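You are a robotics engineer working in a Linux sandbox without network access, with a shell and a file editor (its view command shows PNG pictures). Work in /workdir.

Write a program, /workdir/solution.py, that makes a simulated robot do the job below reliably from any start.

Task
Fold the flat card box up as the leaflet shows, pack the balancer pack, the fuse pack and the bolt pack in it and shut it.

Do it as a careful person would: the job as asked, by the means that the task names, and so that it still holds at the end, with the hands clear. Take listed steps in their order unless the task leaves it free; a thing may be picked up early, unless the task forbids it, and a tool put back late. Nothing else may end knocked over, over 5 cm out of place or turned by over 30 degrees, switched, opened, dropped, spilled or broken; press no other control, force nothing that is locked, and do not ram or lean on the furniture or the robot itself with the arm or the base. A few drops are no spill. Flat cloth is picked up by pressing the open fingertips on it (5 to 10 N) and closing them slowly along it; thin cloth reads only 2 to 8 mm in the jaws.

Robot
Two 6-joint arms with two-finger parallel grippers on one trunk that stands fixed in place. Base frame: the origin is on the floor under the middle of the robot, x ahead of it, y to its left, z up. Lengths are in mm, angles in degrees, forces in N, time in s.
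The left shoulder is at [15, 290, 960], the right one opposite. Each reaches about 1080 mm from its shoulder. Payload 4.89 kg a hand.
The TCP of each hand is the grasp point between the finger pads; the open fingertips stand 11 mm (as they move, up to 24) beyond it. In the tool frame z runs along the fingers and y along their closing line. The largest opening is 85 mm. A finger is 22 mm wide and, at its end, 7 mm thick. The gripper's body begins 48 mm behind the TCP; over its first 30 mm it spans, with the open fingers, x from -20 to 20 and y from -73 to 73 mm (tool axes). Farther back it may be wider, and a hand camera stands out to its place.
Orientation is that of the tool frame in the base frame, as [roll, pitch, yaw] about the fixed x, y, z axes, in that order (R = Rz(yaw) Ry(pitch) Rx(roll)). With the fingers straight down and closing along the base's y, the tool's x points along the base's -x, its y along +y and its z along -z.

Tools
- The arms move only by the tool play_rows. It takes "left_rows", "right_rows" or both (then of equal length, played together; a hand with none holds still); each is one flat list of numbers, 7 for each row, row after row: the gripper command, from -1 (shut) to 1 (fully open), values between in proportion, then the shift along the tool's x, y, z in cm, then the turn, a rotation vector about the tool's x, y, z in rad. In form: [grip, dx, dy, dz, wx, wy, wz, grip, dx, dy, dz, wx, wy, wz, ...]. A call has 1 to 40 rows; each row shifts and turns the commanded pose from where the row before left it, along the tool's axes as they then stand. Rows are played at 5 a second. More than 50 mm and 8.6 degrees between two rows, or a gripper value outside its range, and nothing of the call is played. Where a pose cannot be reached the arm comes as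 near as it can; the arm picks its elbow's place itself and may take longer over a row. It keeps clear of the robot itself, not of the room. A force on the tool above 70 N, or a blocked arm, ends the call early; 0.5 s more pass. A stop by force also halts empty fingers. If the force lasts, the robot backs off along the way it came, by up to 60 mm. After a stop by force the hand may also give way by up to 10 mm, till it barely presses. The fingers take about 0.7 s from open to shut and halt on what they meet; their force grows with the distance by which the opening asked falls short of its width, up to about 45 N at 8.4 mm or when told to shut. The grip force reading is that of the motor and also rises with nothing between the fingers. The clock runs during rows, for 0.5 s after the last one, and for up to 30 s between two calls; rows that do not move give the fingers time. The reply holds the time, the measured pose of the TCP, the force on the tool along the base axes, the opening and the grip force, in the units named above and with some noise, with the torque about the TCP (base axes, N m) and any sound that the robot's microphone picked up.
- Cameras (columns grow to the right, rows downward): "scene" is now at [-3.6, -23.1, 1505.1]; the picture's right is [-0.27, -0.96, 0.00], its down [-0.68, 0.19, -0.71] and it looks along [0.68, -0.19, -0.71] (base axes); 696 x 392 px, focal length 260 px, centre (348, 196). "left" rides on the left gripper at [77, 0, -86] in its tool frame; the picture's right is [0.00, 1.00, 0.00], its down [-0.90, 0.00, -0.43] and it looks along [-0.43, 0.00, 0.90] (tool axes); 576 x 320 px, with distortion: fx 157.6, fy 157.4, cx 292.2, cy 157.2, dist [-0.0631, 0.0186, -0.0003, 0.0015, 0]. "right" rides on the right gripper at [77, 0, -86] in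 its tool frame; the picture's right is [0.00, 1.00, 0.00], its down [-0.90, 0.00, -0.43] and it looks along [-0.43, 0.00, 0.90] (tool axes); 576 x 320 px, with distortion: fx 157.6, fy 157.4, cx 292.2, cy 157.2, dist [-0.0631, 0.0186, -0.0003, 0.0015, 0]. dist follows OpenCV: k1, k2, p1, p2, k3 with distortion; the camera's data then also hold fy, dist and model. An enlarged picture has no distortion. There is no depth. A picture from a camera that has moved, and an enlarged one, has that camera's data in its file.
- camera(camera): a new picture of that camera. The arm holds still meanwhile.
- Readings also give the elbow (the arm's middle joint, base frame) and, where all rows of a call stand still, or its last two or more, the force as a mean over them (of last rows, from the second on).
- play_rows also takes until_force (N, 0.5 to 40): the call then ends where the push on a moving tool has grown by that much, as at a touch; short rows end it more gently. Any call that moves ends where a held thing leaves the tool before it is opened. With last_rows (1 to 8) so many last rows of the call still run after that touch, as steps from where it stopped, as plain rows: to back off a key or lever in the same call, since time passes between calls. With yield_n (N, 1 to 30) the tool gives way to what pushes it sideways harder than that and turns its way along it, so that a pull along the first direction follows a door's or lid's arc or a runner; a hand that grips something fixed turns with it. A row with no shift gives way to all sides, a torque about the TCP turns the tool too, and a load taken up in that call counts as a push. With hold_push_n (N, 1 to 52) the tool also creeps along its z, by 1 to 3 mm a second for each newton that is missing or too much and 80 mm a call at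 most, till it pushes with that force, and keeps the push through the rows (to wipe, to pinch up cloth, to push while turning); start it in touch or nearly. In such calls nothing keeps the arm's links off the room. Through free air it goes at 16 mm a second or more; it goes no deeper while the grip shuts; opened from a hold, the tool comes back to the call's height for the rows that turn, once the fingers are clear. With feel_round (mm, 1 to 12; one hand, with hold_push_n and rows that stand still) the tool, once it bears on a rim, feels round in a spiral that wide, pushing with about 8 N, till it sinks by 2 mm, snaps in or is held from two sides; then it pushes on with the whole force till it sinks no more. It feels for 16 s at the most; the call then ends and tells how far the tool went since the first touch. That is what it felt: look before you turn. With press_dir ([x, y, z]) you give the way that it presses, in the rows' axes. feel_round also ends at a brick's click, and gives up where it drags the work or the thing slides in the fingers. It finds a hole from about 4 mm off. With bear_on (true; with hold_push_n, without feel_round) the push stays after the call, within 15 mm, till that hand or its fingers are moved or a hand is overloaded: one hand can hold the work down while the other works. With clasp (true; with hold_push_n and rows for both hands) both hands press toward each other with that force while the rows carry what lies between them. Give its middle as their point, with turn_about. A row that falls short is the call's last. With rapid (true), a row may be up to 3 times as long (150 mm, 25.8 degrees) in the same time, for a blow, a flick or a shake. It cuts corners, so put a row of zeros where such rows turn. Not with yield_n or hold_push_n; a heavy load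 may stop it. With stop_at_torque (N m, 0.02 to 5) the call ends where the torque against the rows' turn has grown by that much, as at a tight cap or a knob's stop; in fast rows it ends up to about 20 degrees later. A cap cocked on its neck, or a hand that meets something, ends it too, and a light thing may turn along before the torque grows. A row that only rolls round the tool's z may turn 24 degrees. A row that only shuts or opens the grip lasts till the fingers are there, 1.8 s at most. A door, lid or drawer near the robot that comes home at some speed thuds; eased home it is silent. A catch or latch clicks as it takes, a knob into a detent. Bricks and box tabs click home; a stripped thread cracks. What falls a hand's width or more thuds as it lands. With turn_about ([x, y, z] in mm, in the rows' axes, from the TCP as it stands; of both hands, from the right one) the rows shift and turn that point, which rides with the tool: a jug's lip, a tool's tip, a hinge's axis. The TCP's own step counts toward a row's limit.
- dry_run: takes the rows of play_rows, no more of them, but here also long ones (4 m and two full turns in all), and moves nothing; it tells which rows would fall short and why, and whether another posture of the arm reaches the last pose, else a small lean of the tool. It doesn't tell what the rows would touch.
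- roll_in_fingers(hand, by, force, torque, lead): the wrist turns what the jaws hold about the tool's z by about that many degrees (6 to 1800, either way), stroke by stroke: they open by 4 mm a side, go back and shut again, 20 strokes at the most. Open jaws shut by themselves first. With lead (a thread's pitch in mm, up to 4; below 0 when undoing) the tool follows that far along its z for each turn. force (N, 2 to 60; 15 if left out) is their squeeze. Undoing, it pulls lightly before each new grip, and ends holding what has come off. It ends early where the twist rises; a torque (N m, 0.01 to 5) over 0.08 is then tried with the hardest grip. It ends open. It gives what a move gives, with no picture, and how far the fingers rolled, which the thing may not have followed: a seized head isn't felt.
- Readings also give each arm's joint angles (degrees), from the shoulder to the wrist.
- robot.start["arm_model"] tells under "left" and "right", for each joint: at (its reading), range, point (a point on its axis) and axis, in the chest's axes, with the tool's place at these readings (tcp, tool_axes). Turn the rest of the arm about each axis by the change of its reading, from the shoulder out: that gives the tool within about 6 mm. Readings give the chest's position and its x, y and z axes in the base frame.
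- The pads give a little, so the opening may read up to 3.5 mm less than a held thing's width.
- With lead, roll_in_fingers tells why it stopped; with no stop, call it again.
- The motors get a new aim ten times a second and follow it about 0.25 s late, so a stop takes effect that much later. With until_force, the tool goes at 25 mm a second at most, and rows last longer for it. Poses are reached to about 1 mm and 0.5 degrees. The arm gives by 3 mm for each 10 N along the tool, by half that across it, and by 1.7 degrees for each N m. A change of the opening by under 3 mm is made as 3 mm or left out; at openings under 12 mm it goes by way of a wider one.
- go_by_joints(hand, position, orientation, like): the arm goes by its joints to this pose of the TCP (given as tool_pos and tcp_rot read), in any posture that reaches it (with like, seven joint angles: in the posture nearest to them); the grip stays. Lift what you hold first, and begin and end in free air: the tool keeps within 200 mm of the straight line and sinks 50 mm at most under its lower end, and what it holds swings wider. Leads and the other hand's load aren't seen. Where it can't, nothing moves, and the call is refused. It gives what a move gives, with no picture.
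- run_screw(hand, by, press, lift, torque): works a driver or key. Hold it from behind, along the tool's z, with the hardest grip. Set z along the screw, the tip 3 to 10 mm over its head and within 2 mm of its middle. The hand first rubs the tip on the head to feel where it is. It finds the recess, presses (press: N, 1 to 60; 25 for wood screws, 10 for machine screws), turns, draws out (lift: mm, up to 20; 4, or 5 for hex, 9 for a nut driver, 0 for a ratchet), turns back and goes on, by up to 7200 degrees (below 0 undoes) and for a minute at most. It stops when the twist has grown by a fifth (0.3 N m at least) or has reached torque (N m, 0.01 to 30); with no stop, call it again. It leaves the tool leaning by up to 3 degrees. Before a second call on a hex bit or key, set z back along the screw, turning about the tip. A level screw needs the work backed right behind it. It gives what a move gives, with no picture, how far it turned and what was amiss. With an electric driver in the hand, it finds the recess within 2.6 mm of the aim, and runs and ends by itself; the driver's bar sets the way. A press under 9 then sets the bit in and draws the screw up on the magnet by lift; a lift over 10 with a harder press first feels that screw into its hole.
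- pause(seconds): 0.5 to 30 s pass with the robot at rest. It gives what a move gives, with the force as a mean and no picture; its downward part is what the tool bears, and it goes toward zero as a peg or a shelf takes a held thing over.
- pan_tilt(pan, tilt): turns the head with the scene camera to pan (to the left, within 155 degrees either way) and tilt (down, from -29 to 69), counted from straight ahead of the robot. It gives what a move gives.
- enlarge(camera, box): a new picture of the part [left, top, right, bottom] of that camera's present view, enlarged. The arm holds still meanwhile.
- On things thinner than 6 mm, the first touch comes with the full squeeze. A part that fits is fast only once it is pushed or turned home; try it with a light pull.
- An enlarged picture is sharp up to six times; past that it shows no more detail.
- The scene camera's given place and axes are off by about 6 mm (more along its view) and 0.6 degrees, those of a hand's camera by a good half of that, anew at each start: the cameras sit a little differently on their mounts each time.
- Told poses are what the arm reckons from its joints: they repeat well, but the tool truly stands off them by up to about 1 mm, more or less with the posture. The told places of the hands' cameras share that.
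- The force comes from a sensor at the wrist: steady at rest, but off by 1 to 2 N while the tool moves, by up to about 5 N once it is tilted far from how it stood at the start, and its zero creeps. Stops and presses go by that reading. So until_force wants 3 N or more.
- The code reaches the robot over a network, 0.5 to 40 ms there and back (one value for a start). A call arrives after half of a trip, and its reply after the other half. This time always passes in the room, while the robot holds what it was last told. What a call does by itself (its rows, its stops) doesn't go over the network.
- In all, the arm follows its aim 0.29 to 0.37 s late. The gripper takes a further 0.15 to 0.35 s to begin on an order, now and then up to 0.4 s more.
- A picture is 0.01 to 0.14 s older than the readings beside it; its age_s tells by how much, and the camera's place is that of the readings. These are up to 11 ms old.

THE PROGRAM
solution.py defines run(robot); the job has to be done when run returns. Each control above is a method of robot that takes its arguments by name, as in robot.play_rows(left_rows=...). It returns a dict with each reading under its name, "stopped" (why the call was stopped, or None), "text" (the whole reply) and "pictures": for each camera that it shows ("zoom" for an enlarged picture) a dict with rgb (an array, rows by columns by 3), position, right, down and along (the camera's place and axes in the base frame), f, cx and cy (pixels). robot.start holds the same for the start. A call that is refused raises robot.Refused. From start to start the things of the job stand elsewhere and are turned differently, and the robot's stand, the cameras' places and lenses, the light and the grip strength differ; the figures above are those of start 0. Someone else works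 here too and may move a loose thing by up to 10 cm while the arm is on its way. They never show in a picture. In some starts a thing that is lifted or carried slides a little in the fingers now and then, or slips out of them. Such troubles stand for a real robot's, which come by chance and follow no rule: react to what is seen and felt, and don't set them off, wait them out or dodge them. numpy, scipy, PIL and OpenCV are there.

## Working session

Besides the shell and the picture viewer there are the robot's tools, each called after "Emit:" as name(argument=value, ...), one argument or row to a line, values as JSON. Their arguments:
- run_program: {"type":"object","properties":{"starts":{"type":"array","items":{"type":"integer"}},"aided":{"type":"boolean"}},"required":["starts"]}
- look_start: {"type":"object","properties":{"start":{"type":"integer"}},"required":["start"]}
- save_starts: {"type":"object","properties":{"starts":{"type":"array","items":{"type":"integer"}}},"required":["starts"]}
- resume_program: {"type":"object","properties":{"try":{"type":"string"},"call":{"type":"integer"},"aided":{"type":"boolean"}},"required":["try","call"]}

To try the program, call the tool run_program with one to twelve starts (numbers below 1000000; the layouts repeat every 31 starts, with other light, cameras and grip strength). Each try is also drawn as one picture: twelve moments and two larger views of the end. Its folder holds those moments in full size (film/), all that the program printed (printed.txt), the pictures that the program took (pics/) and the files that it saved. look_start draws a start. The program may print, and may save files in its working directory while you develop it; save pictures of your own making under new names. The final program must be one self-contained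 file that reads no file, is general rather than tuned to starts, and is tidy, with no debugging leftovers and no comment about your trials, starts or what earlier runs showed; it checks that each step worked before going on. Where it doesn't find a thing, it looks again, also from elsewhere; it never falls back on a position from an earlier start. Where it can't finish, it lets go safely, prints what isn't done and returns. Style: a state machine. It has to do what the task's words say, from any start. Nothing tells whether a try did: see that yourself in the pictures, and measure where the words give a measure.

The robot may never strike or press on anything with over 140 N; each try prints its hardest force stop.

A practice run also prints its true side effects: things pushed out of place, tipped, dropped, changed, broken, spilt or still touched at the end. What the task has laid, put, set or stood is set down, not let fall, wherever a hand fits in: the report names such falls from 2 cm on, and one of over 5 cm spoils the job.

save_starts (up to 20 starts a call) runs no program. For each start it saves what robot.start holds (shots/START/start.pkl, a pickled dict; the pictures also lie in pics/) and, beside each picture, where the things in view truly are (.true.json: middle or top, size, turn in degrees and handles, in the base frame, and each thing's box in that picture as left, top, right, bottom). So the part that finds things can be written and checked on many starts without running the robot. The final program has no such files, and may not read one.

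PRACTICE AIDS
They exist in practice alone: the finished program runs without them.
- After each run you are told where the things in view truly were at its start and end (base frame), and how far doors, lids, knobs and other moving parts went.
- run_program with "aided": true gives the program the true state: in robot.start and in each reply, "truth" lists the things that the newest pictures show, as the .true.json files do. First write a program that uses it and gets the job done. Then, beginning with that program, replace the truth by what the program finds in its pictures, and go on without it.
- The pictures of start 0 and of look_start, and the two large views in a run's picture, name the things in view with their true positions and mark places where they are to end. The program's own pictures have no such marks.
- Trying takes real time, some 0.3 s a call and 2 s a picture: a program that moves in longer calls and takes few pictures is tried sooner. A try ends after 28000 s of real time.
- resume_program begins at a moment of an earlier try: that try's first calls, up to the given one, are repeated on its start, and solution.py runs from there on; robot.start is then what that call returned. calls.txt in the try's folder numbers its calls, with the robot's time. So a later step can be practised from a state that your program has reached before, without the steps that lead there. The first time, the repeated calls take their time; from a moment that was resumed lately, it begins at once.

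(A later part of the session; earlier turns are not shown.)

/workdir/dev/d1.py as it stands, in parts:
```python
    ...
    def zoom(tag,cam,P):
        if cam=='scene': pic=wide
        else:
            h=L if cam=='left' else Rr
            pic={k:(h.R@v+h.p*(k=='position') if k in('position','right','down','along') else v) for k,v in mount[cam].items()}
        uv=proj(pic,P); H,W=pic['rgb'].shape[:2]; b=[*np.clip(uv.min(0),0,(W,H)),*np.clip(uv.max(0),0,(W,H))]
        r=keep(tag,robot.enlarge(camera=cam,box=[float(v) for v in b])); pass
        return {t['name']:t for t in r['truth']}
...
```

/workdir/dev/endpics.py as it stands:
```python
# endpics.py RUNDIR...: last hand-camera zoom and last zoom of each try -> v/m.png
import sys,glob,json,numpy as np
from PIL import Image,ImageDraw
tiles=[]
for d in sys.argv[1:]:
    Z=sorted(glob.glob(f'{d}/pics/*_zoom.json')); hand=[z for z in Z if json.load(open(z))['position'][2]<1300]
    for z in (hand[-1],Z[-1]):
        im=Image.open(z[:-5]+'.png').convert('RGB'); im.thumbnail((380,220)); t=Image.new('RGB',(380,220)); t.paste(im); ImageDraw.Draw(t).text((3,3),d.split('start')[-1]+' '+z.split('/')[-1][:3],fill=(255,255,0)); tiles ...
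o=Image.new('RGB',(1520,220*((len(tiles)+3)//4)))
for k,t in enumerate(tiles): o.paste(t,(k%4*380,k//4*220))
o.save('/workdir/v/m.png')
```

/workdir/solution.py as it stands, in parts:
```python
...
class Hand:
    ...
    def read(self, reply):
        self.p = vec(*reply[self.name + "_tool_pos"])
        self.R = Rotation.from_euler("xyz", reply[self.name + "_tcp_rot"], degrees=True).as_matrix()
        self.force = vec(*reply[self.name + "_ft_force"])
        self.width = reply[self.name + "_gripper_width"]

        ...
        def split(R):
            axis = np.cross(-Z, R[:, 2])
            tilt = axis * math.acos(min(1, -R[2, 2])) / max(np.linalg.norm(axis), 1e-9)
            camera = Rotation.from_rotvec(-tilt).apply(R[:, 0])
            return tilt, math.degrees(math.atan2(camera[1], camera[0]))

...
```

View /workdir/v/m.png

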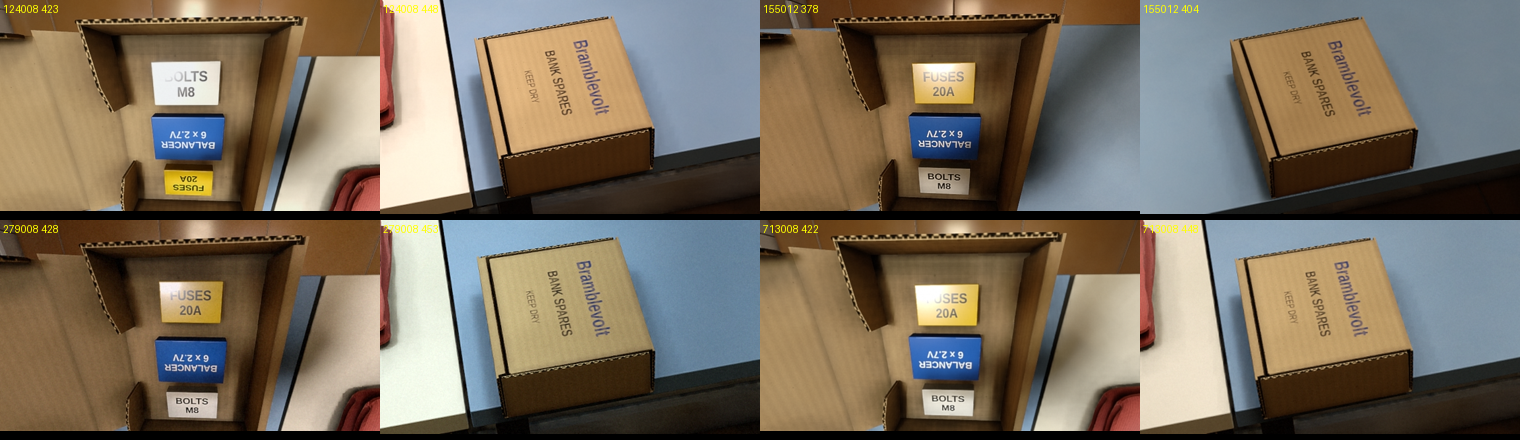

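Emit:
run_program(
  starts=[186013,217019,248009,341003,372001,434014,465023,496028,589007,651011],
)

```text
start 186013: the program ran to its end; ended at 800 s after 369 calls; force stops 0; side effects: none; picture: runs/077_start186013/film.png
truly, at the start (base frame, mm): flat card box middle [836.0, -356.0, 741.0], turned -168.0 degrees; balancer pack middle [965.0, -103.0, 749.0], turned 28.0 degrees; flat card box inside top [836.0, -357.0, 743.0], turned -168.0 degrees; fuse pack middle [857.0, -70.0, 748.0], turned -169.0 degrees; bolt pack middle [750.0, -41.0, 748.0], turned -113.0 degrees; flat card box right front ear middle [699.0, -282.0, 741.0], turned to -0.0 degrees (shut 90.0, open 0.0); flat card box right side middle [719.0, -380.0, 741.0], turned to -0.0 degrees (shut 90.0, open 0.0); flat card box right back ear middle [740.0, -478.0, 741.0], turned to 0.0 degrees (shut 90.0, open 0.0); flat card box front wall middle [815.0, -256.0, 741.0], turned to -0.0 degrees (shut 90.0, open 0.0); flat card box wall top middle [809.0, -226.0, 741.0], turned to -0.0 degrees (shut 90.0, open 0.0); flat card box inner wall middle [802.0, -196.0, 741.0], turned to -0.0 degrees (shut 90.0, open 0.0); folded red t-shirt middle [890.0, 153.0, 771.0], turned -89.0 degrees; flat card box right lid wing middle [772.0, -575.0, 741.0], turned to 0.0 degrees (shut 90.0, open 0.0); flat card box back wall middle [857.0, -455.0, 741.0], turned to -0.0 degrees (shut 90.0, open 0.0); folded red t-shirt middle [894.0, 146.0, 750.0], turned -91.0 degrees
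truly, at the end (base frame, mm): flat card box middle [764.0, -174.0, 741.0], turned 178.0 degrees; balancer pack middle [766.0, -175.0, 752.0], turned -92.0 degrees; fuse pack middle [714.0, -174.0, 751.0], turned 87.0 degrees; bolt pack middle [818.0, -179.0, 751.0], turned -93.0 degrees
truly, parts that move: flat card box right front ear turns from 90 (shut) to 0 (open) degrees: -0 at the start, -44.3 to 146.7 on the way, 89.6 at the end; flat card box right side turns from 90 (shut) to 0 (open) degrees: -0 at the start, -0 to 150.8 on the way, 89.5 at the end; flat card box right back ear turns from 90 (shut) to 0 (open) degrees: 0 at the start, -41.4 to 163.5 on the way, 93 at the end; flat card box front wall turns from 90 (shut) to 0 (open) degrees: -0 at the start, -0.5 to 90.6 on the way, 89.5 at the end; flat card box wall top turns from 90 (shut) to 0 (open) degrees: -0 at the start, -0.4 to 82.7 on the way, 82.4 at the end; flat card box inner wall turns from 90 (shut) to 0 (open) degrees: -0 at the start, -0 to 129 on the way, 96.8 at the end; flat card box right lid wing turns from 90 (shut) to 0 (open) degrees: 0 at the start, 0 to 157.6 on the way, 91.3 at the end; flat card box back wall turns from 90 (shut) to 0 (open) degrees: -0 at the start, -0.3 to 90.6 on the way, 88.1 at the end
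The box is folded, packed and shut.

start 217019: the program ran to its end; ended at 777 s after 356 calls; force stops 0; side effects: none; picture: runs/077_start217019/film.png
truly, at the start (base frame, mm): flat card box middle [827.0, -224.0, 741.0], turned 145.0 degrees; balancer pack middle [830.0, 72.0, 749.0], turned -86.0 degrees; flat card box inside top [826.0, -226.0, 743.0], turned 145.0 degrees; fuse pack middle [730.0, -1.0, 748.0], turned -105.0 degrees; bolt pack middle [970.0, -20.0, 748.0], turned -82.0 degrees; flat card box right lid wing middle [623.0, -327.0, 741.0], turned to 0.0 degrees (shut 90.0, open 0.0); flat card box lid middle [713.0, -387.0, 741.0], turned to -0.0 degrees (shut 90.0, open 0.0); flat card box lid flap middle [661.0, -462.0, 741.0], turned to 0.0 degrees (shut 90.0, open 0.0); flat card box right back ear middle [672.0, -238.0, 741.0], turned to 0.0 degrees (shut 90.0, open 0.0); flat card box back wall middle [769.0, -308.0, 741.0], turned to -0.0 degrees (shut 90.0, open 0.0); flat card box left lid wing middle [800.0, -451.0, 741.0], turned to 0.0 degrees (shut 90.0, open 0.0); flat card box right side middle [730.0, -156.0, 741.0], turned to -0.0 degrees (shut 90.0, open 0.0); folded red t-shirt middle [890.0, 253.0, 771.0], turned -89.0 degrees; flat card box left back ear middle [867.0, -374.0, 741.0], turned to 0.0 degrees (shut 90.0, open 0.0); folded red t-shirt middle [894.0, 246.0, 750.0], turned -91.0 degrees; flat card box left side middle [925.0, -293.0, 741.0], turned to -0.0 degrees (shut 90.0, open 0.0)
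truly, at the end (base frame, mm): flat card box middle [768.0, -159.0, 741.0], turned 178.0 degrees; balancer pack middle [767.0, -161.0, 752.0], turned -92.0 degrees; flat card box inside top [768.0, -161.0, 743.0], turned 178.0 degrees; fuse pack middle [717.0, -159.0, 751.0], turned 88.0 degrees
truly, parts that move: flat card box right lid wing turns from 90 (shut) to 0 (open) degrees: 0 at the start, 0 to 161.8 on the way, 94.3 at the end; flat card box lid turns from 90 (shut) to 0 (open) degrees: -0 at the start, -0.5 to 91.8 on the way, 91.8 at the end; flat card box lid flap turns from 90 (shut) to 0 (open) degrees: 0 at the start, 0 to 111.1 on the way, 88.1 at the end; flat card box right back ear turns from 90 (shut) to 0 (open) degrees: 0 at the start, -40.1 to 166.6 on the way, 94.2 at the end; flat card box back wall turns from 90 (shut) to 0 (open) degrees: -0 at the start, -0.4 to 90.7 on the way, 88.2 at the end; flat card box left lid wing turns from 90 (shut) to 0 (open) degrees: 0 at the start, 0 to 159.4 on the way, 93.2 at the end; flat card box right side turns from 90 (shut) to 0 (open) degrees: -0 at the start, -0 to 150.5 on the way, 89.4 at the end; flat card box left back ear turns from 90 (shut) to 0 (open) degrees: 0 at the start, -47.1 to 165.8 on the way, 94.1 at the end
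The box is folded, packed and shut.

start 248009: the program ran to its end; ended at 764 s after 347 calls; force stops 0; side effects: none; picture: runs/077_start248009/film.png
truly, at the start (base frame, mm): flat card box middle [741.0, -273.0, 741.0], turned -177.0 degrees; balancer pack middle [1004.0, 16.0, 749.0], turned 147.0 degrees; flat card box inside top [741.0, -275.0, 743.0], turned -177.0 degrees; fuse pack middle [975.0, -87.0, 748.0], turned -7.0 degrees; bolt pack middle [786.0, 66.0, 748.0], turned -43.0 degrees; flat card box right back ear middle [628.0, -380.0, 741.0], turned to 0.0 degrees (shut 90.0, open 0.0); flat card box right lid wing middle [646.0, -481.0, 741.0], turned to 0.0 degrees (shut 90.0, open 0.0); folded red t-shirt middle [840.0, 253.0, 771.0], turned -89.0 degrees; flat card box back wall middle [747.0, -375.0, 741.0], turned to -0.0 degrees (shut 90.0, open 0.0); flat card box right side middle [622.0, -280.0, 741.0], turned to -0.0 degrees (shut 90.0, open 0.0); flat card box lid middle [753.0, -471.0, 741.0], turned to -0.0 degrees (shut 90.0, open 0.0); folded red t-shirt middle [844.0, 246.0, 750.0], turned -91.0 degrees; flat card box lid flap middle [759.0, -563.0, 741.0], turned to 0.0 degrees (shut 90.0, open 0.0); flat card box inner wall middle [731.0, -110.0, 741.0], turned to -0.0 degrees (shut 90.0, open 0.0); flat card box right front ear middle [616.0, -181.0, 741.0], turned to -0.0 degrees (shut 90.0, open 0.0); flat card box left back ear middle [866.0, -366.0, 741.0], turned to 0.0 degrees (shut 90.0, open 0.0)
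truly, at the end (base frame, mm): flat card box middle [714.0, -161.0, 741.0], turned 180.0 degrees; balancer pack middle [715.0, -163.0, 752.0], turned -90.0 degrees; flat card box inside top [714.0, -162.0, 743.0], turned 180.0 degrees; bolt pack middle [768.0, -163.0, 751.0], turned -91.0 degrees; folded red t-shirt middle [840.0, 253.0, 771.0], turned -89.0 degrees; folded red t-shirt middle [844.0, 246.0, 750.0], turned -91.0 degrees
truly, parts that move: flat card box right back ear turns from 90 (shut) to 0 (open) degrees: 0 at the start, -40.6 to 164.7 on the way, 93.7 at the end; flat card box right lid wing turns from 90 (shut) to 0 (open) degrees: 0 at the start, 0 to 164.5 on the way, 95.9 at the end; flat card box back wall turns from 90 (shut) to 0 (open) degrees: -0 at the start, -0.6 to 90.6 on the way, 88.2 at the end; flat card box right side turns from 90 (shut) to 0 (open) degrees: -0 at the start, -0 to 150.7 on the way, 89.4 at the end; flat card box lid turns from 90 (shut) to 0 (open) degrees: -0 at the start, -0.4 to 91.9 on the way, 91.9 at the end; flat card box lid flap turns from 90 (shut) to 0 (open) degrees: 0 at the start, 0 to 111.2 on the way, 87.9 at the end; flat card box inner wall turns from 90 (shut) to 0 (open) degrees: -0 at the start, -0 to 129.5 on the way, 93.8 at the end; flat card box right front ear turns from 90 (shut) to 0 (open) degrees: -0 at the start, -43.8 to 146.3 on the way, 89.6 at the end
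The box is folded, packed and shut.

start 341003: the program ran to its end; ended at 849 s after 390 calls; force stops 0; side effects: none; picture: runs/077_start341003/film.png
truly, at the start (base frame, mm): flat card box middle [803.0, -397.0, 741.0], turned 168.0 degrees; balancer pack middle [1030.0, -114.0, 749.0], turned 178.0 degrees; flat card box inside top [803.0, -398.0, 743.0], turned 168.0 degrees; fuse pack middle [895.0, -150.0, 748.0], turned -39.0 degrees; bolt pack middle [771.0, -126.0, 748.0], turned -60.0 degrees; flat card box right back ear middle [666.0, -469.0, 741.0], turned to 0.0 degrees (shut 90.0, open 0.0); flat card box right lid wing middle [655.0, -571.0, 741.0], turned to 0.0 degrees (shut 90.0, open 0.0); flat card box right side middle [687.0, -371.0, 741.0], turned to -0.0 degrees (shut 90.0, open 0.0); flat card box right front ear middle [709.0, -274.0, 741.0], turned to -0.0 degrees (shut 90.0, open 0.0); flat card box back wall middle [782.0, -496.0, 741.0], turned to -0.0 degrees (shut 90.0, open 0.0); flat card box lid middle [761.0, -590.0, 741.0], turned to -0.0 degrees (shut 90.0, open 0.0); folded red t-shirt middle [890.0, 153.0, 771.0], turned -89.0 degrees; flat card box lid flap middle [741.0, -680.0, 741.0], turned to 0.0 degrees (shut 90.0, open 0.0)
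truly, at the end (base frame, mm): flat card box middle [766.0, -170.0, 741.0], turned 179.0 degrees; balancer pack middle [766.0, -172.0, 752.0], turned 89.0 degrees; flat card box inside top [766.0, -172.0, 743.0], turned 179.0 degrees; bolt pack middle [824.0, -173.0, 751.0], turned -91.0 degrees
truly, parts that move: flat card box right back ear turns from 90 (shut) to 0 (open) degrees: 0 at the start, -40.1 to 164.6 on the way, 92.9 at the end; flat card box right lid wing turns from 90 (shut) to 0 (open) degrees: 0 at the start, 0 to 161 on the way, 93.5 at the end; flat card box right side turns from 90 (shut) to 0 (open) degrees: -0 at the start, -0 to 150.4 on the way, 89.4 at the end; flat card box right front ear turns from 90 (shut) to 0 (open) degrees: -0 at the start, -42.8 to 147.3 on the way, 89.6 at the end; flat card box back wall turns from 90 (shut) to 0 (open) degrees: -0 at the start, -0.5 to 90.6 on the way, 88.1 at the end; flat card box lid turns from 90 (shut) to 0 (open) degrees: -0 at the start, -0.5 to 92.1 on the way, 92.1 at the end; flat card box lid flap turns from 90 (shut) to 0 (open) degrees: 0 at the start, 0 to 110.4 on the way, 87.7 at the end; flat card box left lid wing turns from 90 (shut) to 0 (open) degrees: 0 at the start, 0 to 158.3 on the way, 92.5 at the end
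The box is folded, packed and shut.

start 372001: the program ran to its end; ended at 797 s after 366 calls; force stops 0; side effects: none; picture: runs/077_start372001/film.png
truly, at the start (base frame, mm): flat card box middle [820.0, -302.0, 741.0], turned 153.0 degrees; balancer pack middle [1019.0, -111.0, 749.0], turned 92.0 degrees; flat card box inside top [819.0, -303.0, 743.0], turned 153.0 degrees; fuse pack middle [878.0, -76.0, 748.0], turned 11.0 degrees; bolt pack middle [815.0, -11.0, 748.0], turned -5.0 degrees; flat card box right lid wing middle [632.0, -433.0, 741.0], turned to 0.0 degrees (shut 90.0, open 0.0); flat card box right back ear middle [668.0, -337.0, 741.0], turned to 0.0 degrees (shut 90.0, open 0.0); flat card box lid middle [730.0, -479.0, 741.0], turned to -0.0 degrees (shut 90.0, open 0.0); flat card box lid flap middle [688.0, -561.0, 741.0], turned to 0.0 degrees (shut 90.0, open 0.0); flat card box right side middle [713.0, -248.0, 741.0], turned to -0.0 degrees (shut 90.0, open 0.0); flat card box back wall middle [774.0, -393.0, 741.0], turned to -0.0 degrees (shut 90.0, open 0.0); folded red t-shirt middle [890.0, 203.0, 771.0], turned -89.0 degrees; folded red t-shirt middle [894.0, 196.0, 750.0], turned -91.0 degrees; flat card box right front ear middle [759.0, -159.0, 741.0], turned to -0.0 degrees (shut 90.0, open 0.0); flat card box left lid wing middle [825.0, -531.0, 741.0], turned to 0.0 degrees (shut 90.0, open 0.0)
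truly, at the end (base frame, mm): flat card box middle [766.0, -169.0, 741.0], turned 179.0 degrees; flat card box inside top [766.0, -171.0, 743.0], turned 179.0 degrees
truly, parts that move: flat card box right lid wing turns from 90 (shut) to 0 (open) degrees: 0 at the start, 0 to 158.2 on the way, 92 at the end; flat card box right back ear turns from 90 (shut) to 0 (open) degrees: 0 at the start, -40.8 to 166.6 on the way, 93.5 at the end; flat card box lid turns from 90 (shut) to 0 (open) degrees: -0 at the start, -0.5 to 92.4 on the way, 92.4 at the end; flat card box lid flap turns from 90 (shut) to 0 (open) degrees: 0 at the start, 0 to 107.9 on the way, 87.5 at the end; flat card box right side turns from 90 (shut) to 0 (open) degrees: -0 at the start, -0 to 150.9 on the way, 89.5 at the end; flat card box back wall turns from 90 (shut) to 0 (open) degrees: -0 at the start, -0.3 to 90.7 on the way, 88.2 at the end; flat card box right front ear turns from 90 (shut) to 0 (open) degrees: -0 at the start, -44.9 to 145.5 on the way, 89.6 at the end; flat card box left lid wing turns from 90 (shut) to 0 (open) degrees: 0 at the start, 0 to 157.4 on the way, 92 at the end
The box is folded, packed and shut.

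start 434014: the program ran to its end; ended at 735 s after 338 calls; force stops 0; side effects: none; picture: runs/077_start434014/film.png
truly, at the start (base frame, mm): flat card box middle [725.0, -300.0, 741.0], turned -167.0 degrees; balancer pack middle [632.0, -31.0, 749.0], turned -58.0 degrees; flat card box inside top [726.0, -302.0, 743.0], turned -167.0 degrees; fuse pack middle [988.0, -154.0, 748.0], turned 34.0 degrees; bolt pack middle [744.0, -49.0, 748.0], turned -8.0 degrees; flat card box right lid wing middle [664.0, -520.0, 741.0], turned to 0.0 degrees (shut 90.0, open 0.0); flat card box right back ear middle [631.0, -424.0, 741.0], turned to 0.0 degrees (shut 90.0, open 0.0); flat card box right side middle [609.0, -326.0, 741.0], turned to 0.0 degrees (shut 90.0, open 0.0); flat card box lid middle [769.0, -493.0, 741.0], turned to -0.0 degrees (shut 90.0, open 0.0); flat card box back wall middle [748.0, -399.0, 741.0], turned to -0.0 degrees (shut 90.0, open 0.0); flat card box lid flap middle [789.0, -583.0, 741.0], turned to 0.0 degrees (shut 90.0, open 0.0); folded red t-shirt middle [790.0, 153.0, 771.0], turned -89.0 degrees; folded red t-shirt middle [794.0, 146.0, 750.0], turned -91.0 degrees; flat card box right front ear middle [587.0, -229.0, 741.0], turned to -0.0 degrees (shut 90.0, open 0.0); flat card box inner wall middle [689.0, -141.0, 741.0], turned to -0.0 degrees (shut 90.0, open 0.0); flat card box left lid wing middle [875.0, -473.0, 741.0], turned to 0.0 degrees (shut 90.0, open 0.0)
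truly, at the end (base frame, mm): flat card box middle [668.0, -258.0, 741.0], turned 180.0 degrees; balancer pack middle [668.0, -260.0, 752.0], turned 90.0 degrees; flat card box inside top [668.0, -260.0, 743.0], turned 180.0 degrees; fuse pack middle [721.0, -261.0, 751.0], turned 90.0 degrees; bolt pack middle [614.0, -260.0, 751.0], turned 90.0 degrees; flat card box right back ear middle [605.0, -327.0, 769.0], turned to 93.0 degrees (shut 90.0, open 0.0); flat card box right lid wing middle [581.0, -262.0, 775.0], turned to 90.3 degrees (shut 90.0, open 0.0); flat card box right side middle [576.0, -258.0, 769.0], turned to 89.5 degrees (shut 90.0, open 0.0); flat card box back wall middle [667.0, -333.0, 769.0], turned to 88.1 degrees (shut 90.0, open 0.0); folded red t-shirt middle [790.0, 153.0, 771.0], turned -89.0 degrees; folded red t-shirt middle [794.0, 146.0, 750.0], turned -91.0 degrees; flat card box lid middle [668.0, -265.0, 796.0], turned to 92.6 degrees (shut 90.0, open 0.0)
truly, parts that move: flat card box right lid wing turns from 90 (shut) to 0 (open) degrees: 0 at the start, 0 to 154.6 on the way, 90.3 at the end; flat card box right back ear turns from 90 (shut) to 0 (open) degrees: 0 at the start, -41.6 to 163.1 on the way, 93 at the end; flat card box right side turns from 90 (shut) to 0 (open) degrees: 0 at the start, 0 to 151.8 on the way, 89.5 at the end; flat card box lid turns from 90 (shut) to 0 (open) degrees: -0 at the start, -0.5 to 92.6 on the way, 92.6 at the end; flat card box back wall turns from 90 (shut) to 0 (open) degrees: -0 at the start, -0.6 to 90.6 on the way, 88.1 at the end; flat card box lid flap turns from 90 (shut) to 0 (open) degrees: 0 at the start, 0 to 109 on the way, 87.3 at the end; flat card box right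 front ear turns from 90 (shut) to 0 (open) degrees: -0 at the start, -48 to 143.5 on the way, 89.6 at the end; flat card box inner wall turns from 90 (shut) to 0 (open) degrees: -0 at the start, -0 to 129.8 on the way, 97.1 at the end
The box is folded, packed and shut.

start 465023: the program ran to its end; ended at 767 s after 346 calls; force stops 0; side effects: none; picture: runs/077_start465023/film.png
truly, at the start (base frame, mm): flat card box middle [826.0, -235.0, 741.0], turned -169.0 degrees; balancer pack middle [754.0, 5.0, 749.0], turned -138.0 degrees; flat card box inside top [826.0, -237.0, 743.0], turned -169.0 degrees; fuse pack middle [912.0, 64.0, 748.0], turned 155.0 degrees; bolt pack middle [951.0, -38.0, 748.0], turned 124.0 degrees; flat card box right back ear middle [727.0, -355.0, 741.0], turned to 0.0 degrees (shut 90.0, open 0.0); flat card box right side middle [709.0, -257.0, 741.0], turned to 0.0 degrees (shut 90.0, open 0.0); flat card box right front ear middle [690.0, -159.0, 741.0], turned to -0.0 degrees (shut 90.0, open 0.0); flat card box right lid wing middle [757.0, -453.0, 741.0], turned to 0.0 degrees (shut 90.0, open 0.0); flat card box back wall middle [844.0, -335.0, 741.0], turned to -0.0 degrees (shut 90.0, open 0.0); flat card box inner wall middle [796.0, -75.0, 741.0], turned to -0.0 degrees (shut 90.0, open 0.0)
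truly, at the end (base frame, mm): flat card box middle [764.0, -162.0, 741.0], turned 179.0 degrees; balancer pack middle [765.0, -166.0, 752.0], turned 89.0 degrees; flat card box inside top [764.0, -164.0, 743.0], turned 179.0 degrees; fuse pack middle [817.0, -166.0, 751.0], turned 89.0 degrees; bolt pack middle [713.0, -165.0, 751.0], turned 89.0 degrees
truly, parts that move: flat card box right back ear turns from 90 (shut) to 0 (open) degrees: 0 at the start, -40.1 to 163.7 on the way, 93.1 at the end; flat card box right side turns from 90 (shut) to 0 (open) degrees: 0 at the start, 0 to 150.2 on the way, 89.4 at the end; flat card box right front ear turns from 90 (shut) to 0 (open) degrees: -0 at the start, -41.9 to 146.2 on the way, 89.6 at the end; flat card box right lid wing turns from 90 (shut) to 0 (open) degrees: 0 at the start, 0 to 157.5 on the way, 91.7 at the end; flat card box back wall turns from 90 (shut) to 0 (open) degrees: -0 at the start, -0.6 to 90.6 on the way, 88.1 at the end; flat card box inner wall turns from 90 (shut) to 0 (open) degrees: -0 at the start, -0 to 129.3 on the way, 96.1 at the end; flat card box lid turns from 90 (shut) to 0 (open) degrees: -0 at the start, -0.4 to 92 on the way, 92 at the end; flat card box left lid wing turns from 90 (shut) to 0 (open) degrees: 0 at the start, 0 to 157.8 on the way, 92.3 at the end
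The box is folded, packed and shut.

start 496028: the program ran to its end; ended at 747 s after 330 calls; force stops 0; side effects: none; picture: runs/077_start496028/film.png
truly, at the start (base frame, mm): flat card box middle [819.0, -206.0, 741.0], turned -175.0 degrees; balancer pack middle [1002.0, -13.0, 749.0], turned 164.0 degrees; flat card box inside top [819.0, -208.0, 743.0], turned -175.0 degrees; fuse pack middle [773.0, 38.0, 748.0], turned -133.0 degrees; bolt pack middle [880.0, 38.0, 748.0], turned -106.0 degrees; flat card box right lid wing middle [730.0, -417.0, 741.0], turned to 0.0 degrees (shut 90.0, open 0.0); flat card box right back ear middle [710.0, -317.0, 741.0], turned to 0.0 degrees (shut 90.0, open 0.0); folded red t-shirt middle [890.0, 253.0, 771.0], turned -89.0 degrees; folded red t-shirt middle [894.0, 246.0, 750.0], turned -91.0 degrees; flat card box right side middle [700.0, -217.0, 741.0], turned to 0.0 degrees (shut 90.0, open 0.0); flat card box lid middle [837.0, -404.0, 741.0], turned to -0.0 degrees (shut 90.0, open 0.0); flat card box back wall middle [828.0, -307.0, 741.0], turned to -0.0 degrees (shut 90.0, open 0.0); flat card box inner wall middle [804.0, -44.0, 741.0], turned to -0.0 degrees (shut 90.0, open 0.0); flat card box lid flap middle [845.0, -495.0, 741.0], turned to 0.0 degrees (shut 90.0, open 0.0); flat card box wall top middle [807.0, -74.0, 741.0], turned to -0.0 degrees (shut 90.0, open 0.0); flat card box right front ear middle [691.0, -117.0, 741.0], turned to -0.0 degrees (shut 90.0, open 0.0)
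truly, at the end (base frame, mm): flat card box middle [762.0, -165.0, 741.0], turned 180.0 degrees; balancer pack middle [763.0, -167.0, 752.0], turned 90.0 degrees; flat card box inside top [762.0, -166.0, 743.0], turned 180.0 degrees; fuse pack middle [708.0, -165.0, 751.0], turned 89.0 degrees; bolt pack middle [815.0, -167.0, 751.0], turned -91.0 degrees
truly, parts that move: flat card box right lid wing turns from 90 (shut) to 0 (open) degrees: 0 at the start, 0 to 160.8 on the way, 93.5 at the end; flat card box right back ear turns from 90 (shut) to 0 (open) degrees: 0 at the start, -40.5 to 168.3 on the way, 93.5 at the end; flat card box right side turns from 90 (shut) to 0 (open) degrees: 0 at the start, 0 to 150.3 on the way, 89.5 at the end; flat card box lid turns from 90 (shut) to 0 (open) degrees: -0 at the start, -0.4 to 92.5 on the way, 92.5 at the end; flat card box back wall turns from 90 (shut) to 0 (open) degrees: -0 at the start, -0.1 to 90.6 on the way, 88.2 at the end; flat card box inner wall turns from 90 (shut) to 0 (open) degrees: -0 at the start, -0 to 127.4 on the way, 95.2 at the end; flat card box lid flap turns from 90 (shut) to 0 (open) degrees: 0 at the start, 0 to 110.9 on the way, 87.4 at the end; flat card box wall top turns from 90 (shut) to 0 (open) degrees: -0 at the start, -0.6 to 85.5 on the way, 84 at the end
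The box is folded, packed and shut.

start 589007: the program ran to its end; ended at 761 s after 330 calls; force stops 0; side effects: none; picture: runs/077_start589007/film.png
truly, at the start (base frame, mm): flat card box middle [764.0, -314.0, 741.0], turned 171.0 degrees; balancer pack middle [702.0, 15.0, 749.0], turned -179.0 degrees; flat card box inside top [764.0, -316.0, 743.0], turned 171.0 degrees; fuse pack middle [604.0, 33.0, 748.0], turned 105.0 degrees; bolt pack middle [799.0, -1.0, 748.0], turned 109.0 degrees; flat card box right lid wing middle [625.0, -496.0, 741.0], turned to 0.0 degrees (shut 90.0, open 0.0); flat card box right back ear middle [631.0, -394.0, 741.0], turned to 0.0 degrees (shut 90.0, open 0.0); flat card box lid middle [732.0, -510.0, 741.0], turned to -0.0 degrees (shut 90.0, open 0.0); flat card box back wall middle [748.0, -415.0, 741.0], turned to -0.0 degrees (shut 90.0, open 0.0); flat card box lid flap middle [717.0, -601.0, 741.0], turned to 0.0 degrees (shut 90.0, open 0.0); flat card box right side middle [646.0, -295.0, 741.0], turned to -0.0 degrees (shut 90.0, open 0.0); folded red t-shirt middle [790.0, 253.0, 771.0], turned -89.0 degrees; flat card box left lid wing middle [838.0, -531.0, 741.0], turned to 0.0 degrees (shut 90.0, open 0.0); folded red t-shirt middle [794.0, 246.0, 750.0], turned -91.0 degrees; flat card box left back ear middle [865.0, -432.0, 741.0], turned to 0.0 degrees (shut 90.0, open 0.0); flat card box right front ear middle [663.0, -197.0, 741.0], turned to -0.0 degrees (shut 90.0, open 0.0)
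truly, at the end (base frame, mm): flat card box middle [667.0, -161.0, 741.0], turned 180.0 degrees; balancer pack middle [668.0, -161.0, 752.0], turned 90.0 degrees; flat card box inside top [667.0, -162.0, 743.0], turned 180.0 degrees; fuse pack middle [719.0, -162.0, 751.0], turned -91.0 degrees; bolt pack middle [616.0, -163.0, 751.0], turned -89.0 degrees; folded red t-shirt middle [790.0, 253.0, 771.0], turned -89.0 degrees; folded red t-shirt middle [794.0, 246.0, 750.0], turned -91.0 degrees; flat card box right back ear middle [604.0, -230.0, 769.0], turned to 92.1 degrees (shut 90.0, open 0.0)
truly, parts that move: flat card box right lid wing turns from 90 (shut) to 0 (open) degrees: 0 at the start, 0 to 154.6 on the way, 90.4 at the end; flat card box right back ear turns from 90 (shut) to 0 (open) degrees: 0 at the start, -40.6 to 160.7 on the way, 92.1 at the end; flat card box lid turns from 90 (shut) to 0 (open) degrees: -0 at the start, -0.5 to 92.7 on the way, 92.7 at the end; flat card box back wall turns from 90 (shut) to 0 (open) degrees: -0 at the start, -0.4 to 90.6 on the way, 88 at the end; flat card box lid flap turns from 90 (shut) to 0 (open) degrees: 0 at the start, 0 to 106.3 on the way, 87.2 at the end; flat card box right side turns from 90 (shut) to 0 (open) degrees: -0 at the start, -0 to 151.5 on the way, 89.5 at the end; flat card box left lid wing turns from 90 (shut) to 0 (open) degrees: 0 at the start, 0 to 156.7 on the way, 91.7 at the end; flat card box left back ear turns from 90 (shut) to 0 (open) degrees: 0 at the start, -46.9 to 166.1 on the way, 92.2 at the end
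The box is folded, packed and shut.

start 651011: the program ran to its end; ended at 861 s after 393 calls; force stops 0; side effects: none; picture: runs/077_start651011/film.png
truly, at the start (base frame, mm): flat card box middle [829.0, -357.0, 741.0], turned 169.0 degrees; balancer pack middle [959.0, -31.0, 749.0], turned 13.0 degrees; flat card box inside top [828.0, -359.0, 743.0], turned 169.0 degrees; fuse pack middle [748.0, -50.0, 748.0], turned -67.0 degrees; bolt pack middle [739.0, -119.0, 748.0], turned 178.0 degrees; flat card box right back ear middle [693.0, -433.0, 741.0], turned to 0.0 degrees (shut 90.0, open 0.0); flat card box right side middle [712.0, -335.0, 741.0], turned to -0.0 degrees (shut 90.0, open 0.0); flat card box right lid wing middle [685.0, -535.0, 741.0], turned to 0.0 degrees (shut 90.0, open 0.0); flat card box right front ear middle [731.0, -236.0, 741.0], turned to -0.0 degrees (shut 90.0, open 0.0); flat card box back wall middle [809.0, -457.0, 741.0], turned to -0.0 degrees (shut 90.0, open 0.0); flat card box lid middle [791.0, -552.0, 741.0], turned to -0.0 degrees (shut 90.0, open 0.0); flat card box front wall middle [848.0, -257.0, 741.0], turned to -0.0 degrees (shut 90.0, open 0.0); flat card box wall top middle [854.0, -227.0, 741.0], turned to -0.0 degrees (shut 90.0, open 0.0); folded red t-shirt middle [890.0, 203.0, 771.0], turned -89.0 degrees; flat card box lid flap middle [774.0, -642.0, 741.0], turned to 0.0 degrees (shut 90.0, open 0.0); flat card box inner wall middle [860.0, -197.0, 741.0], turned to -0.0 degrees (shut 90.0, open 0.0)
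truly, at the end (base frame, mm): flat card box middle [767.0, -170.0, 741.0], turned 179.0 degrees; balancer pack middle [769.0, -173.0, 752.0], turned -91.0 degrees; flat card box inside top [767.0, -172.0, 743.0], turned 179.0 degrees; fuse pack middle [712.0, -171.0, 751.0], turned 89.0 degrees; bolt pack middle [821.0, -173.0, 751.0], turned 89.0 degrees
truly, parts that move: flat card box right back ear turns from 90 (shut) to 0 (open) degrees: 0 at the start, -40.4 to 165.6 on the way, 93.6 at the end; flat card box right side turns from 90 (shut) to 0 (open) degrees: -0 at the start, -0 to 150.8 on the way, 89.5 at the end; flat card box right lid wing turns from 90 (shut) to 0 (open) degrees: 0 at the start, 0 to 157.9 on the way, 91.6 at the end; flat card box right front ear turns from 90 (shut) to 0 (open) degrees: -0 at the start, -44.4 to 146 on the way, 89.6 at the end; flat card box back wall turns from 90 (shut) to 0 (open) degrees: -0 at the start, -0.2 to 90.7 on the way, 88.2 at the end; flat card box lid turns from 90 (shut) to 0 (open) degrees: -0 at the start, -0.5 to 92.4 on the way, 92.4 at the end; flat card box front wall turns from 90 (shut) to 0 (open) degrees: -0 at the start, -0.3 to 90.5 on the way, 89.5 at the end; flat card box wall top turns from 90 (shut) to 0 (open) degrees: -0 at the start, -0.6 to 85.3 on the way, 83.9 at the end
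The box is folded, packed and shut.
```

```bash
cd /workdir && python3 dev/endpics.py runs/077_start* && cat dev/carries.py && python3 dev/carries.py 076 077; cmp solution.py final_v2.py && cmp solution.py runs/077_start651011/solution.py && echo same
```

```text
import glob,json,sys,os
for r in sorted(sum((glob.glob(f'runs/{a}_*') for a in sys.argv[1:]),[])):
    calls=[l.split() for l in open(r+'/calls.txt')]
    en=[int(c[0]) for c in calls if c[-1]=='enlarge']
    js=sorted(glob.glob(r+'/pics/*zoom.json'))
    if len(js)!=len(en): print(r,'pictures',len(js),'calls',len(en)); continue
    hand=[n for n,j in zip(en,js) if (lambda d:d.get('position') or d.get('pos'))(json.load(open(j)))[2]<1300]
    print(r[-12:],[(a,b-a) for a,b in zip(hand,hand[1:]) if not any(a<n<b for n in en) and b-a<9])
_start124008 [(12, 3), (90, 3), (93, 5), (98, 3), (351, 2), (353, 1)]
_start155012 [(12, 3), (48, 3), (51, 5), (56, 3), (279, 2), (281, 1)]
_start279008 [(12, 3), (90, 3), (93, 5), (98, 3)]
_start713008 [(12, 3), (90, 3), (93, 5), (98, 3), (335, 2), (337, 1)]
_start186013 [(12, 3), (78, 3), (81, 5), (86, 3)]
_start217019 [(12, 3), (72, 3), (75, 5), (80, 3)]
_start248009 [(12, 3), (63, 3), (66, 5), (71, 3)]
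_start341003 [(12, 3), (105, 3), (108, 5), (113, 3)]
_start372001 [(12, 3), (41, 6), (80, 3), (83, 5), (88, 3)]
_start434014 [(12, 3), (53, 3), (56, 5), (61, 3)]
_start465023 [(12, 3), (48, 2), (63, 3), (66, 5), (71, 3)]
_start496028 [(12, 3), (48, 3), (51, 5), (56, 3)]
_start589007 [(12, 3), (33, 3), (36, 5), (41, 3)]
_start651011 [(12, 3), (41, 2), (43, 1), (50, 2), (52, 1), (61, 6), (95, 3), (98, 5), (103, 3), (342, 6)]
same
```

View /workdir/v/m.png

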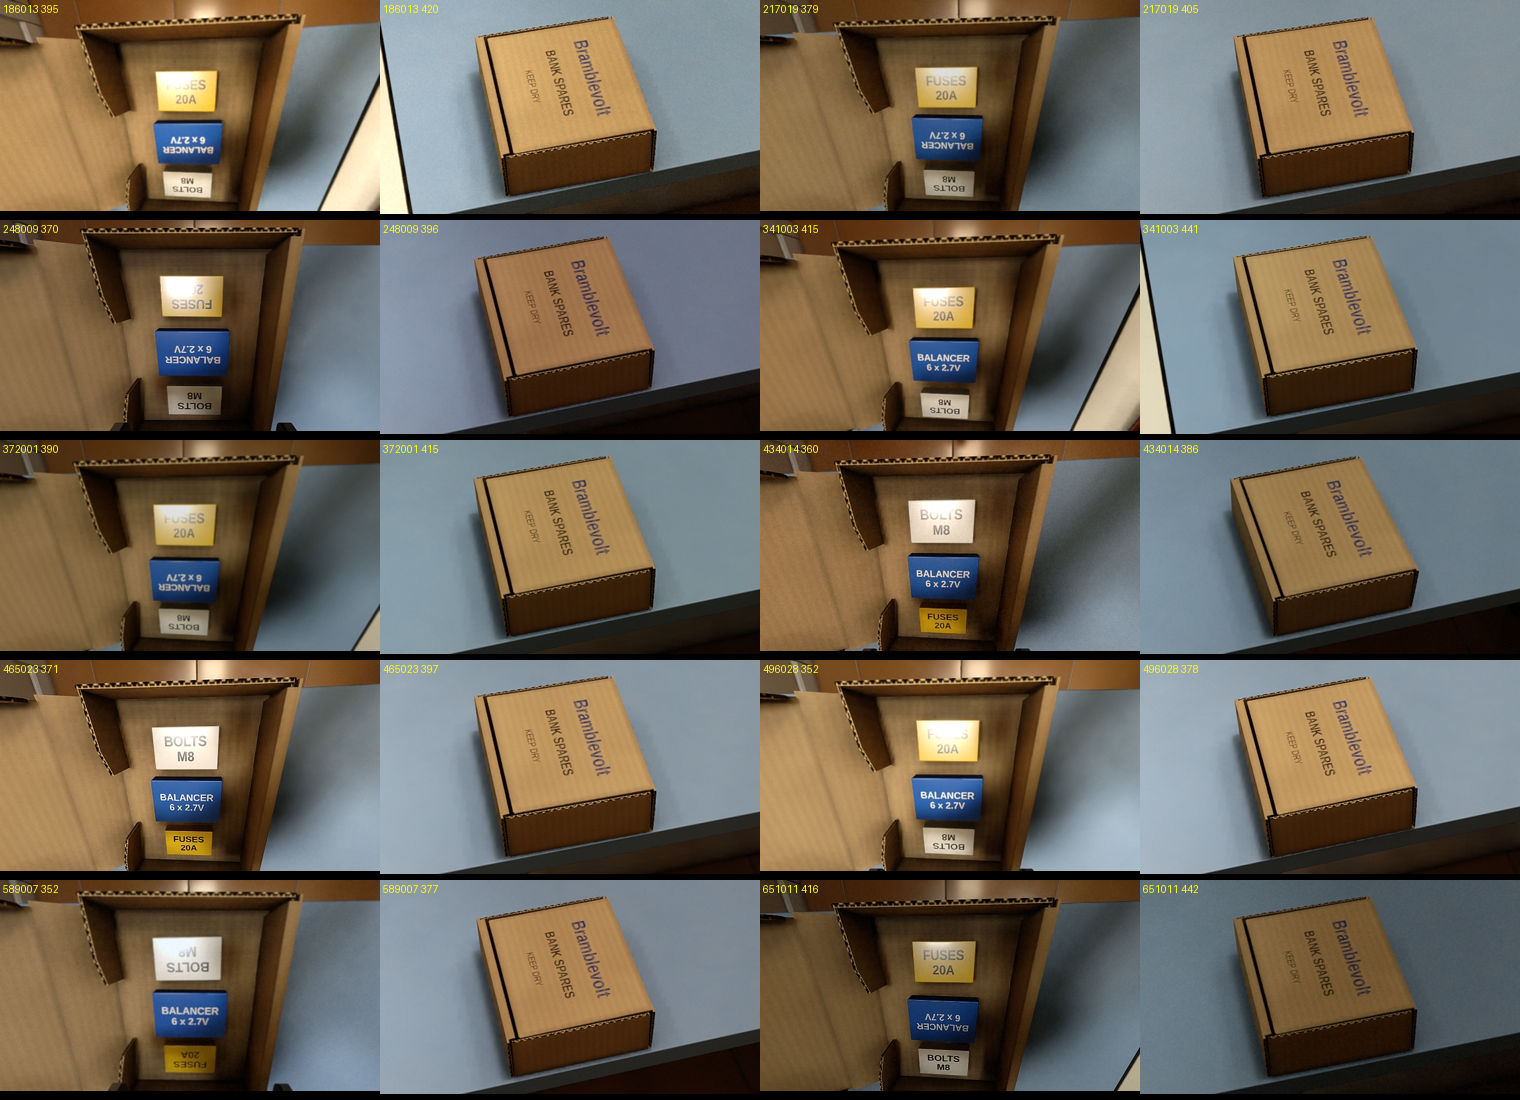

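```bash
cd /workdir && python3 - <<'EOF'
import glob
from PIL import Image,ImageDraw
rows=[('077_start372001',41,47),('077_start651011',61,67),('077_start651011',342,348),('077_start651011',41,44),('077_start651011',50,53),('077_start465023',48,50),('076_start124008',351,354),('076_start155012',279,282),('076_start713008',335,338)]
o=Image.new('RGB',(1520,215*5)); k=0
for r,*cs in rows:
    en=[int(l.split()[0]) for l in open(f'runs/{r}/calls.txt') if l.split()[-1]=='enlarge']; js=sorted(glob.glob(f'runs/{r}/pics/*zoom.png'))
    for c in cs:
        im=Image.open(js[en.index(c)]).convert('RGB'); im.thumbnail((376,212)); ImageDraw.Draw(im).text((3,3),f'{r[9:]} call {c}',fill=(255,0,0)); o.paste(im,(k%4*380,k//4*215)); k+=1
o.save('v/carries.png')
EOF
grep -n "^import\|^from\|print(\|open(\|pickle\|truth\|sleep" solution.py; grep -n -i "trial\|start [0-9]\|run [0-9]\|layout\|debug\|TODO\|earlier" solution.py
python3 - <<'EOF'
import ast,re
s=open('/workdir/solution.py').read(); t=ast.parse(s)
names=[n.name for n in ast.walk(t) if isinstance(n,(ast.FunctionDef,ast.ClassDef))]+[x.id for n in t.body if isinstance(n,ast.Assign) for g in n.targets for x in ast.walk(g) if isinstance(x,ast.Name)]+[a.asname or a.name for n in t.body if isinstance(n,(ast.Import,ast.ImportFrom)) for a in n.names]
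print('unused:',[n for n in names if len(re.findall(r'\b'+n+r'\b',s))<2])
EOF
```

```text
7:import math
8:from collections import Counter, namedtuple
9:from itertools import islice, product
11:import cv2
12:import numpy as np
13:from scipy.spatial import ConvexHull
14:from scipy.spatial.transform import Rotation
15:from scipy.stats import siegelslopes
1059:                print(f"Could not {state.task}: {trouble}")
1063:            print("Not done: " + "; ".join(state.task for state in to_do))
1065:            print("The box is folded, packed and shut.")
1144:                print(f"The {hand.name} hand could not let go: {trouble}")
1148:            print(f"The hands could not stand clear: {trouble}")
unused: []
```

View /workdir/v/carries.png

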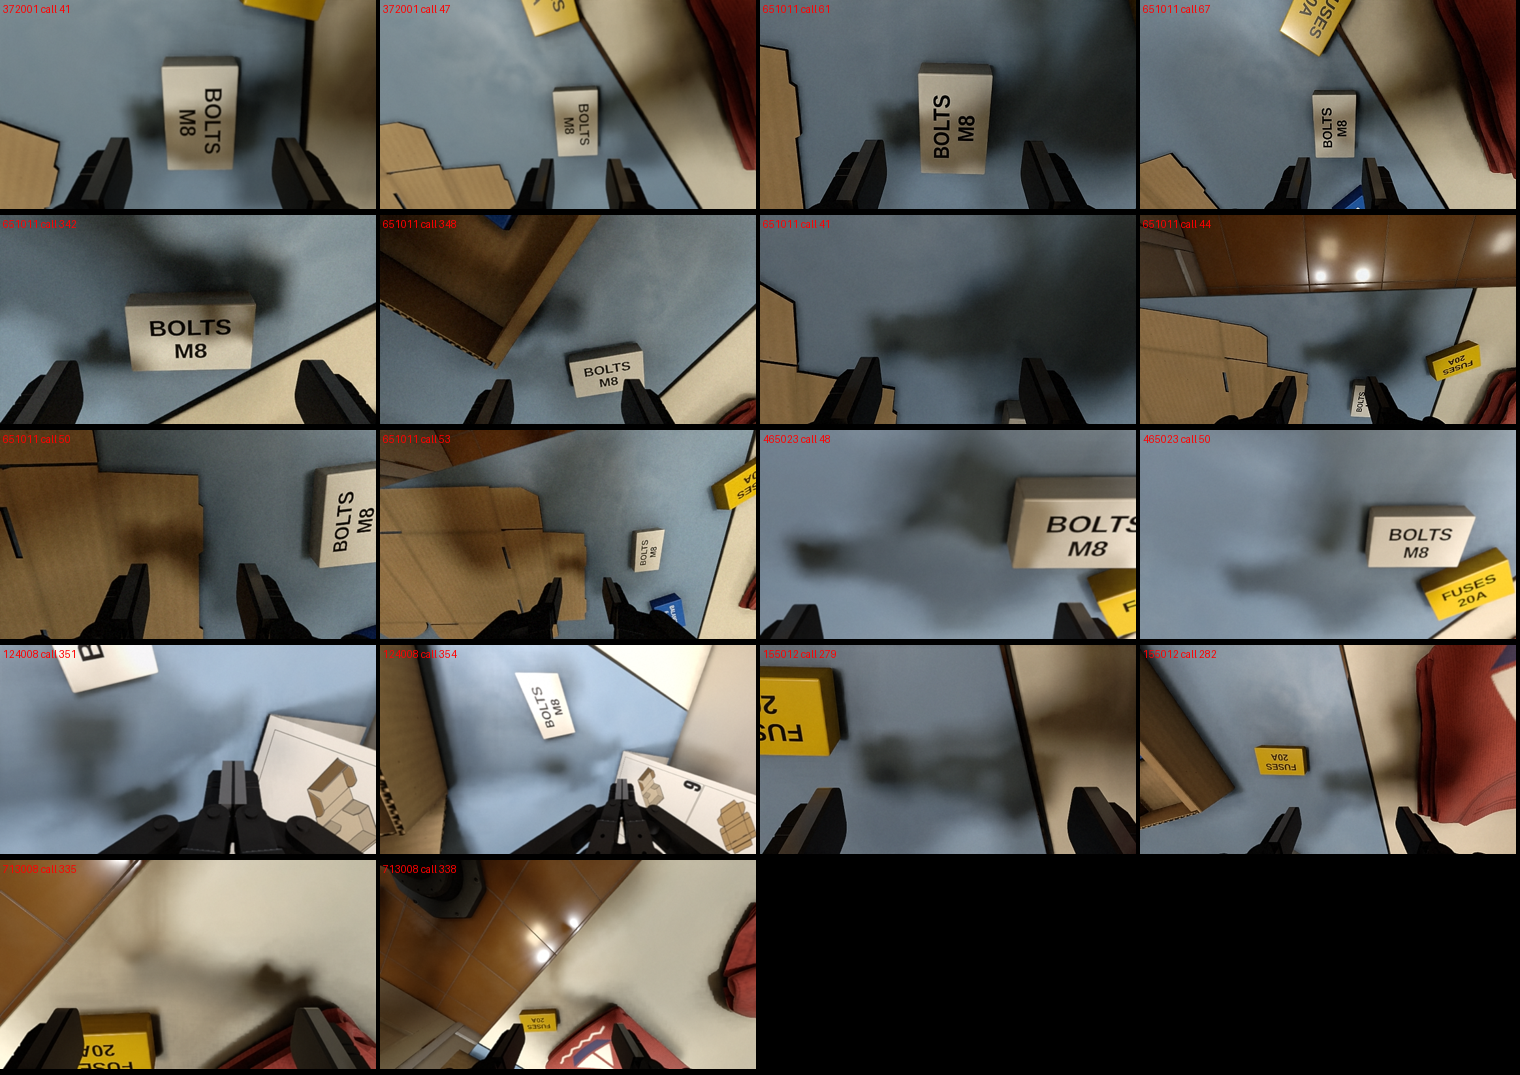

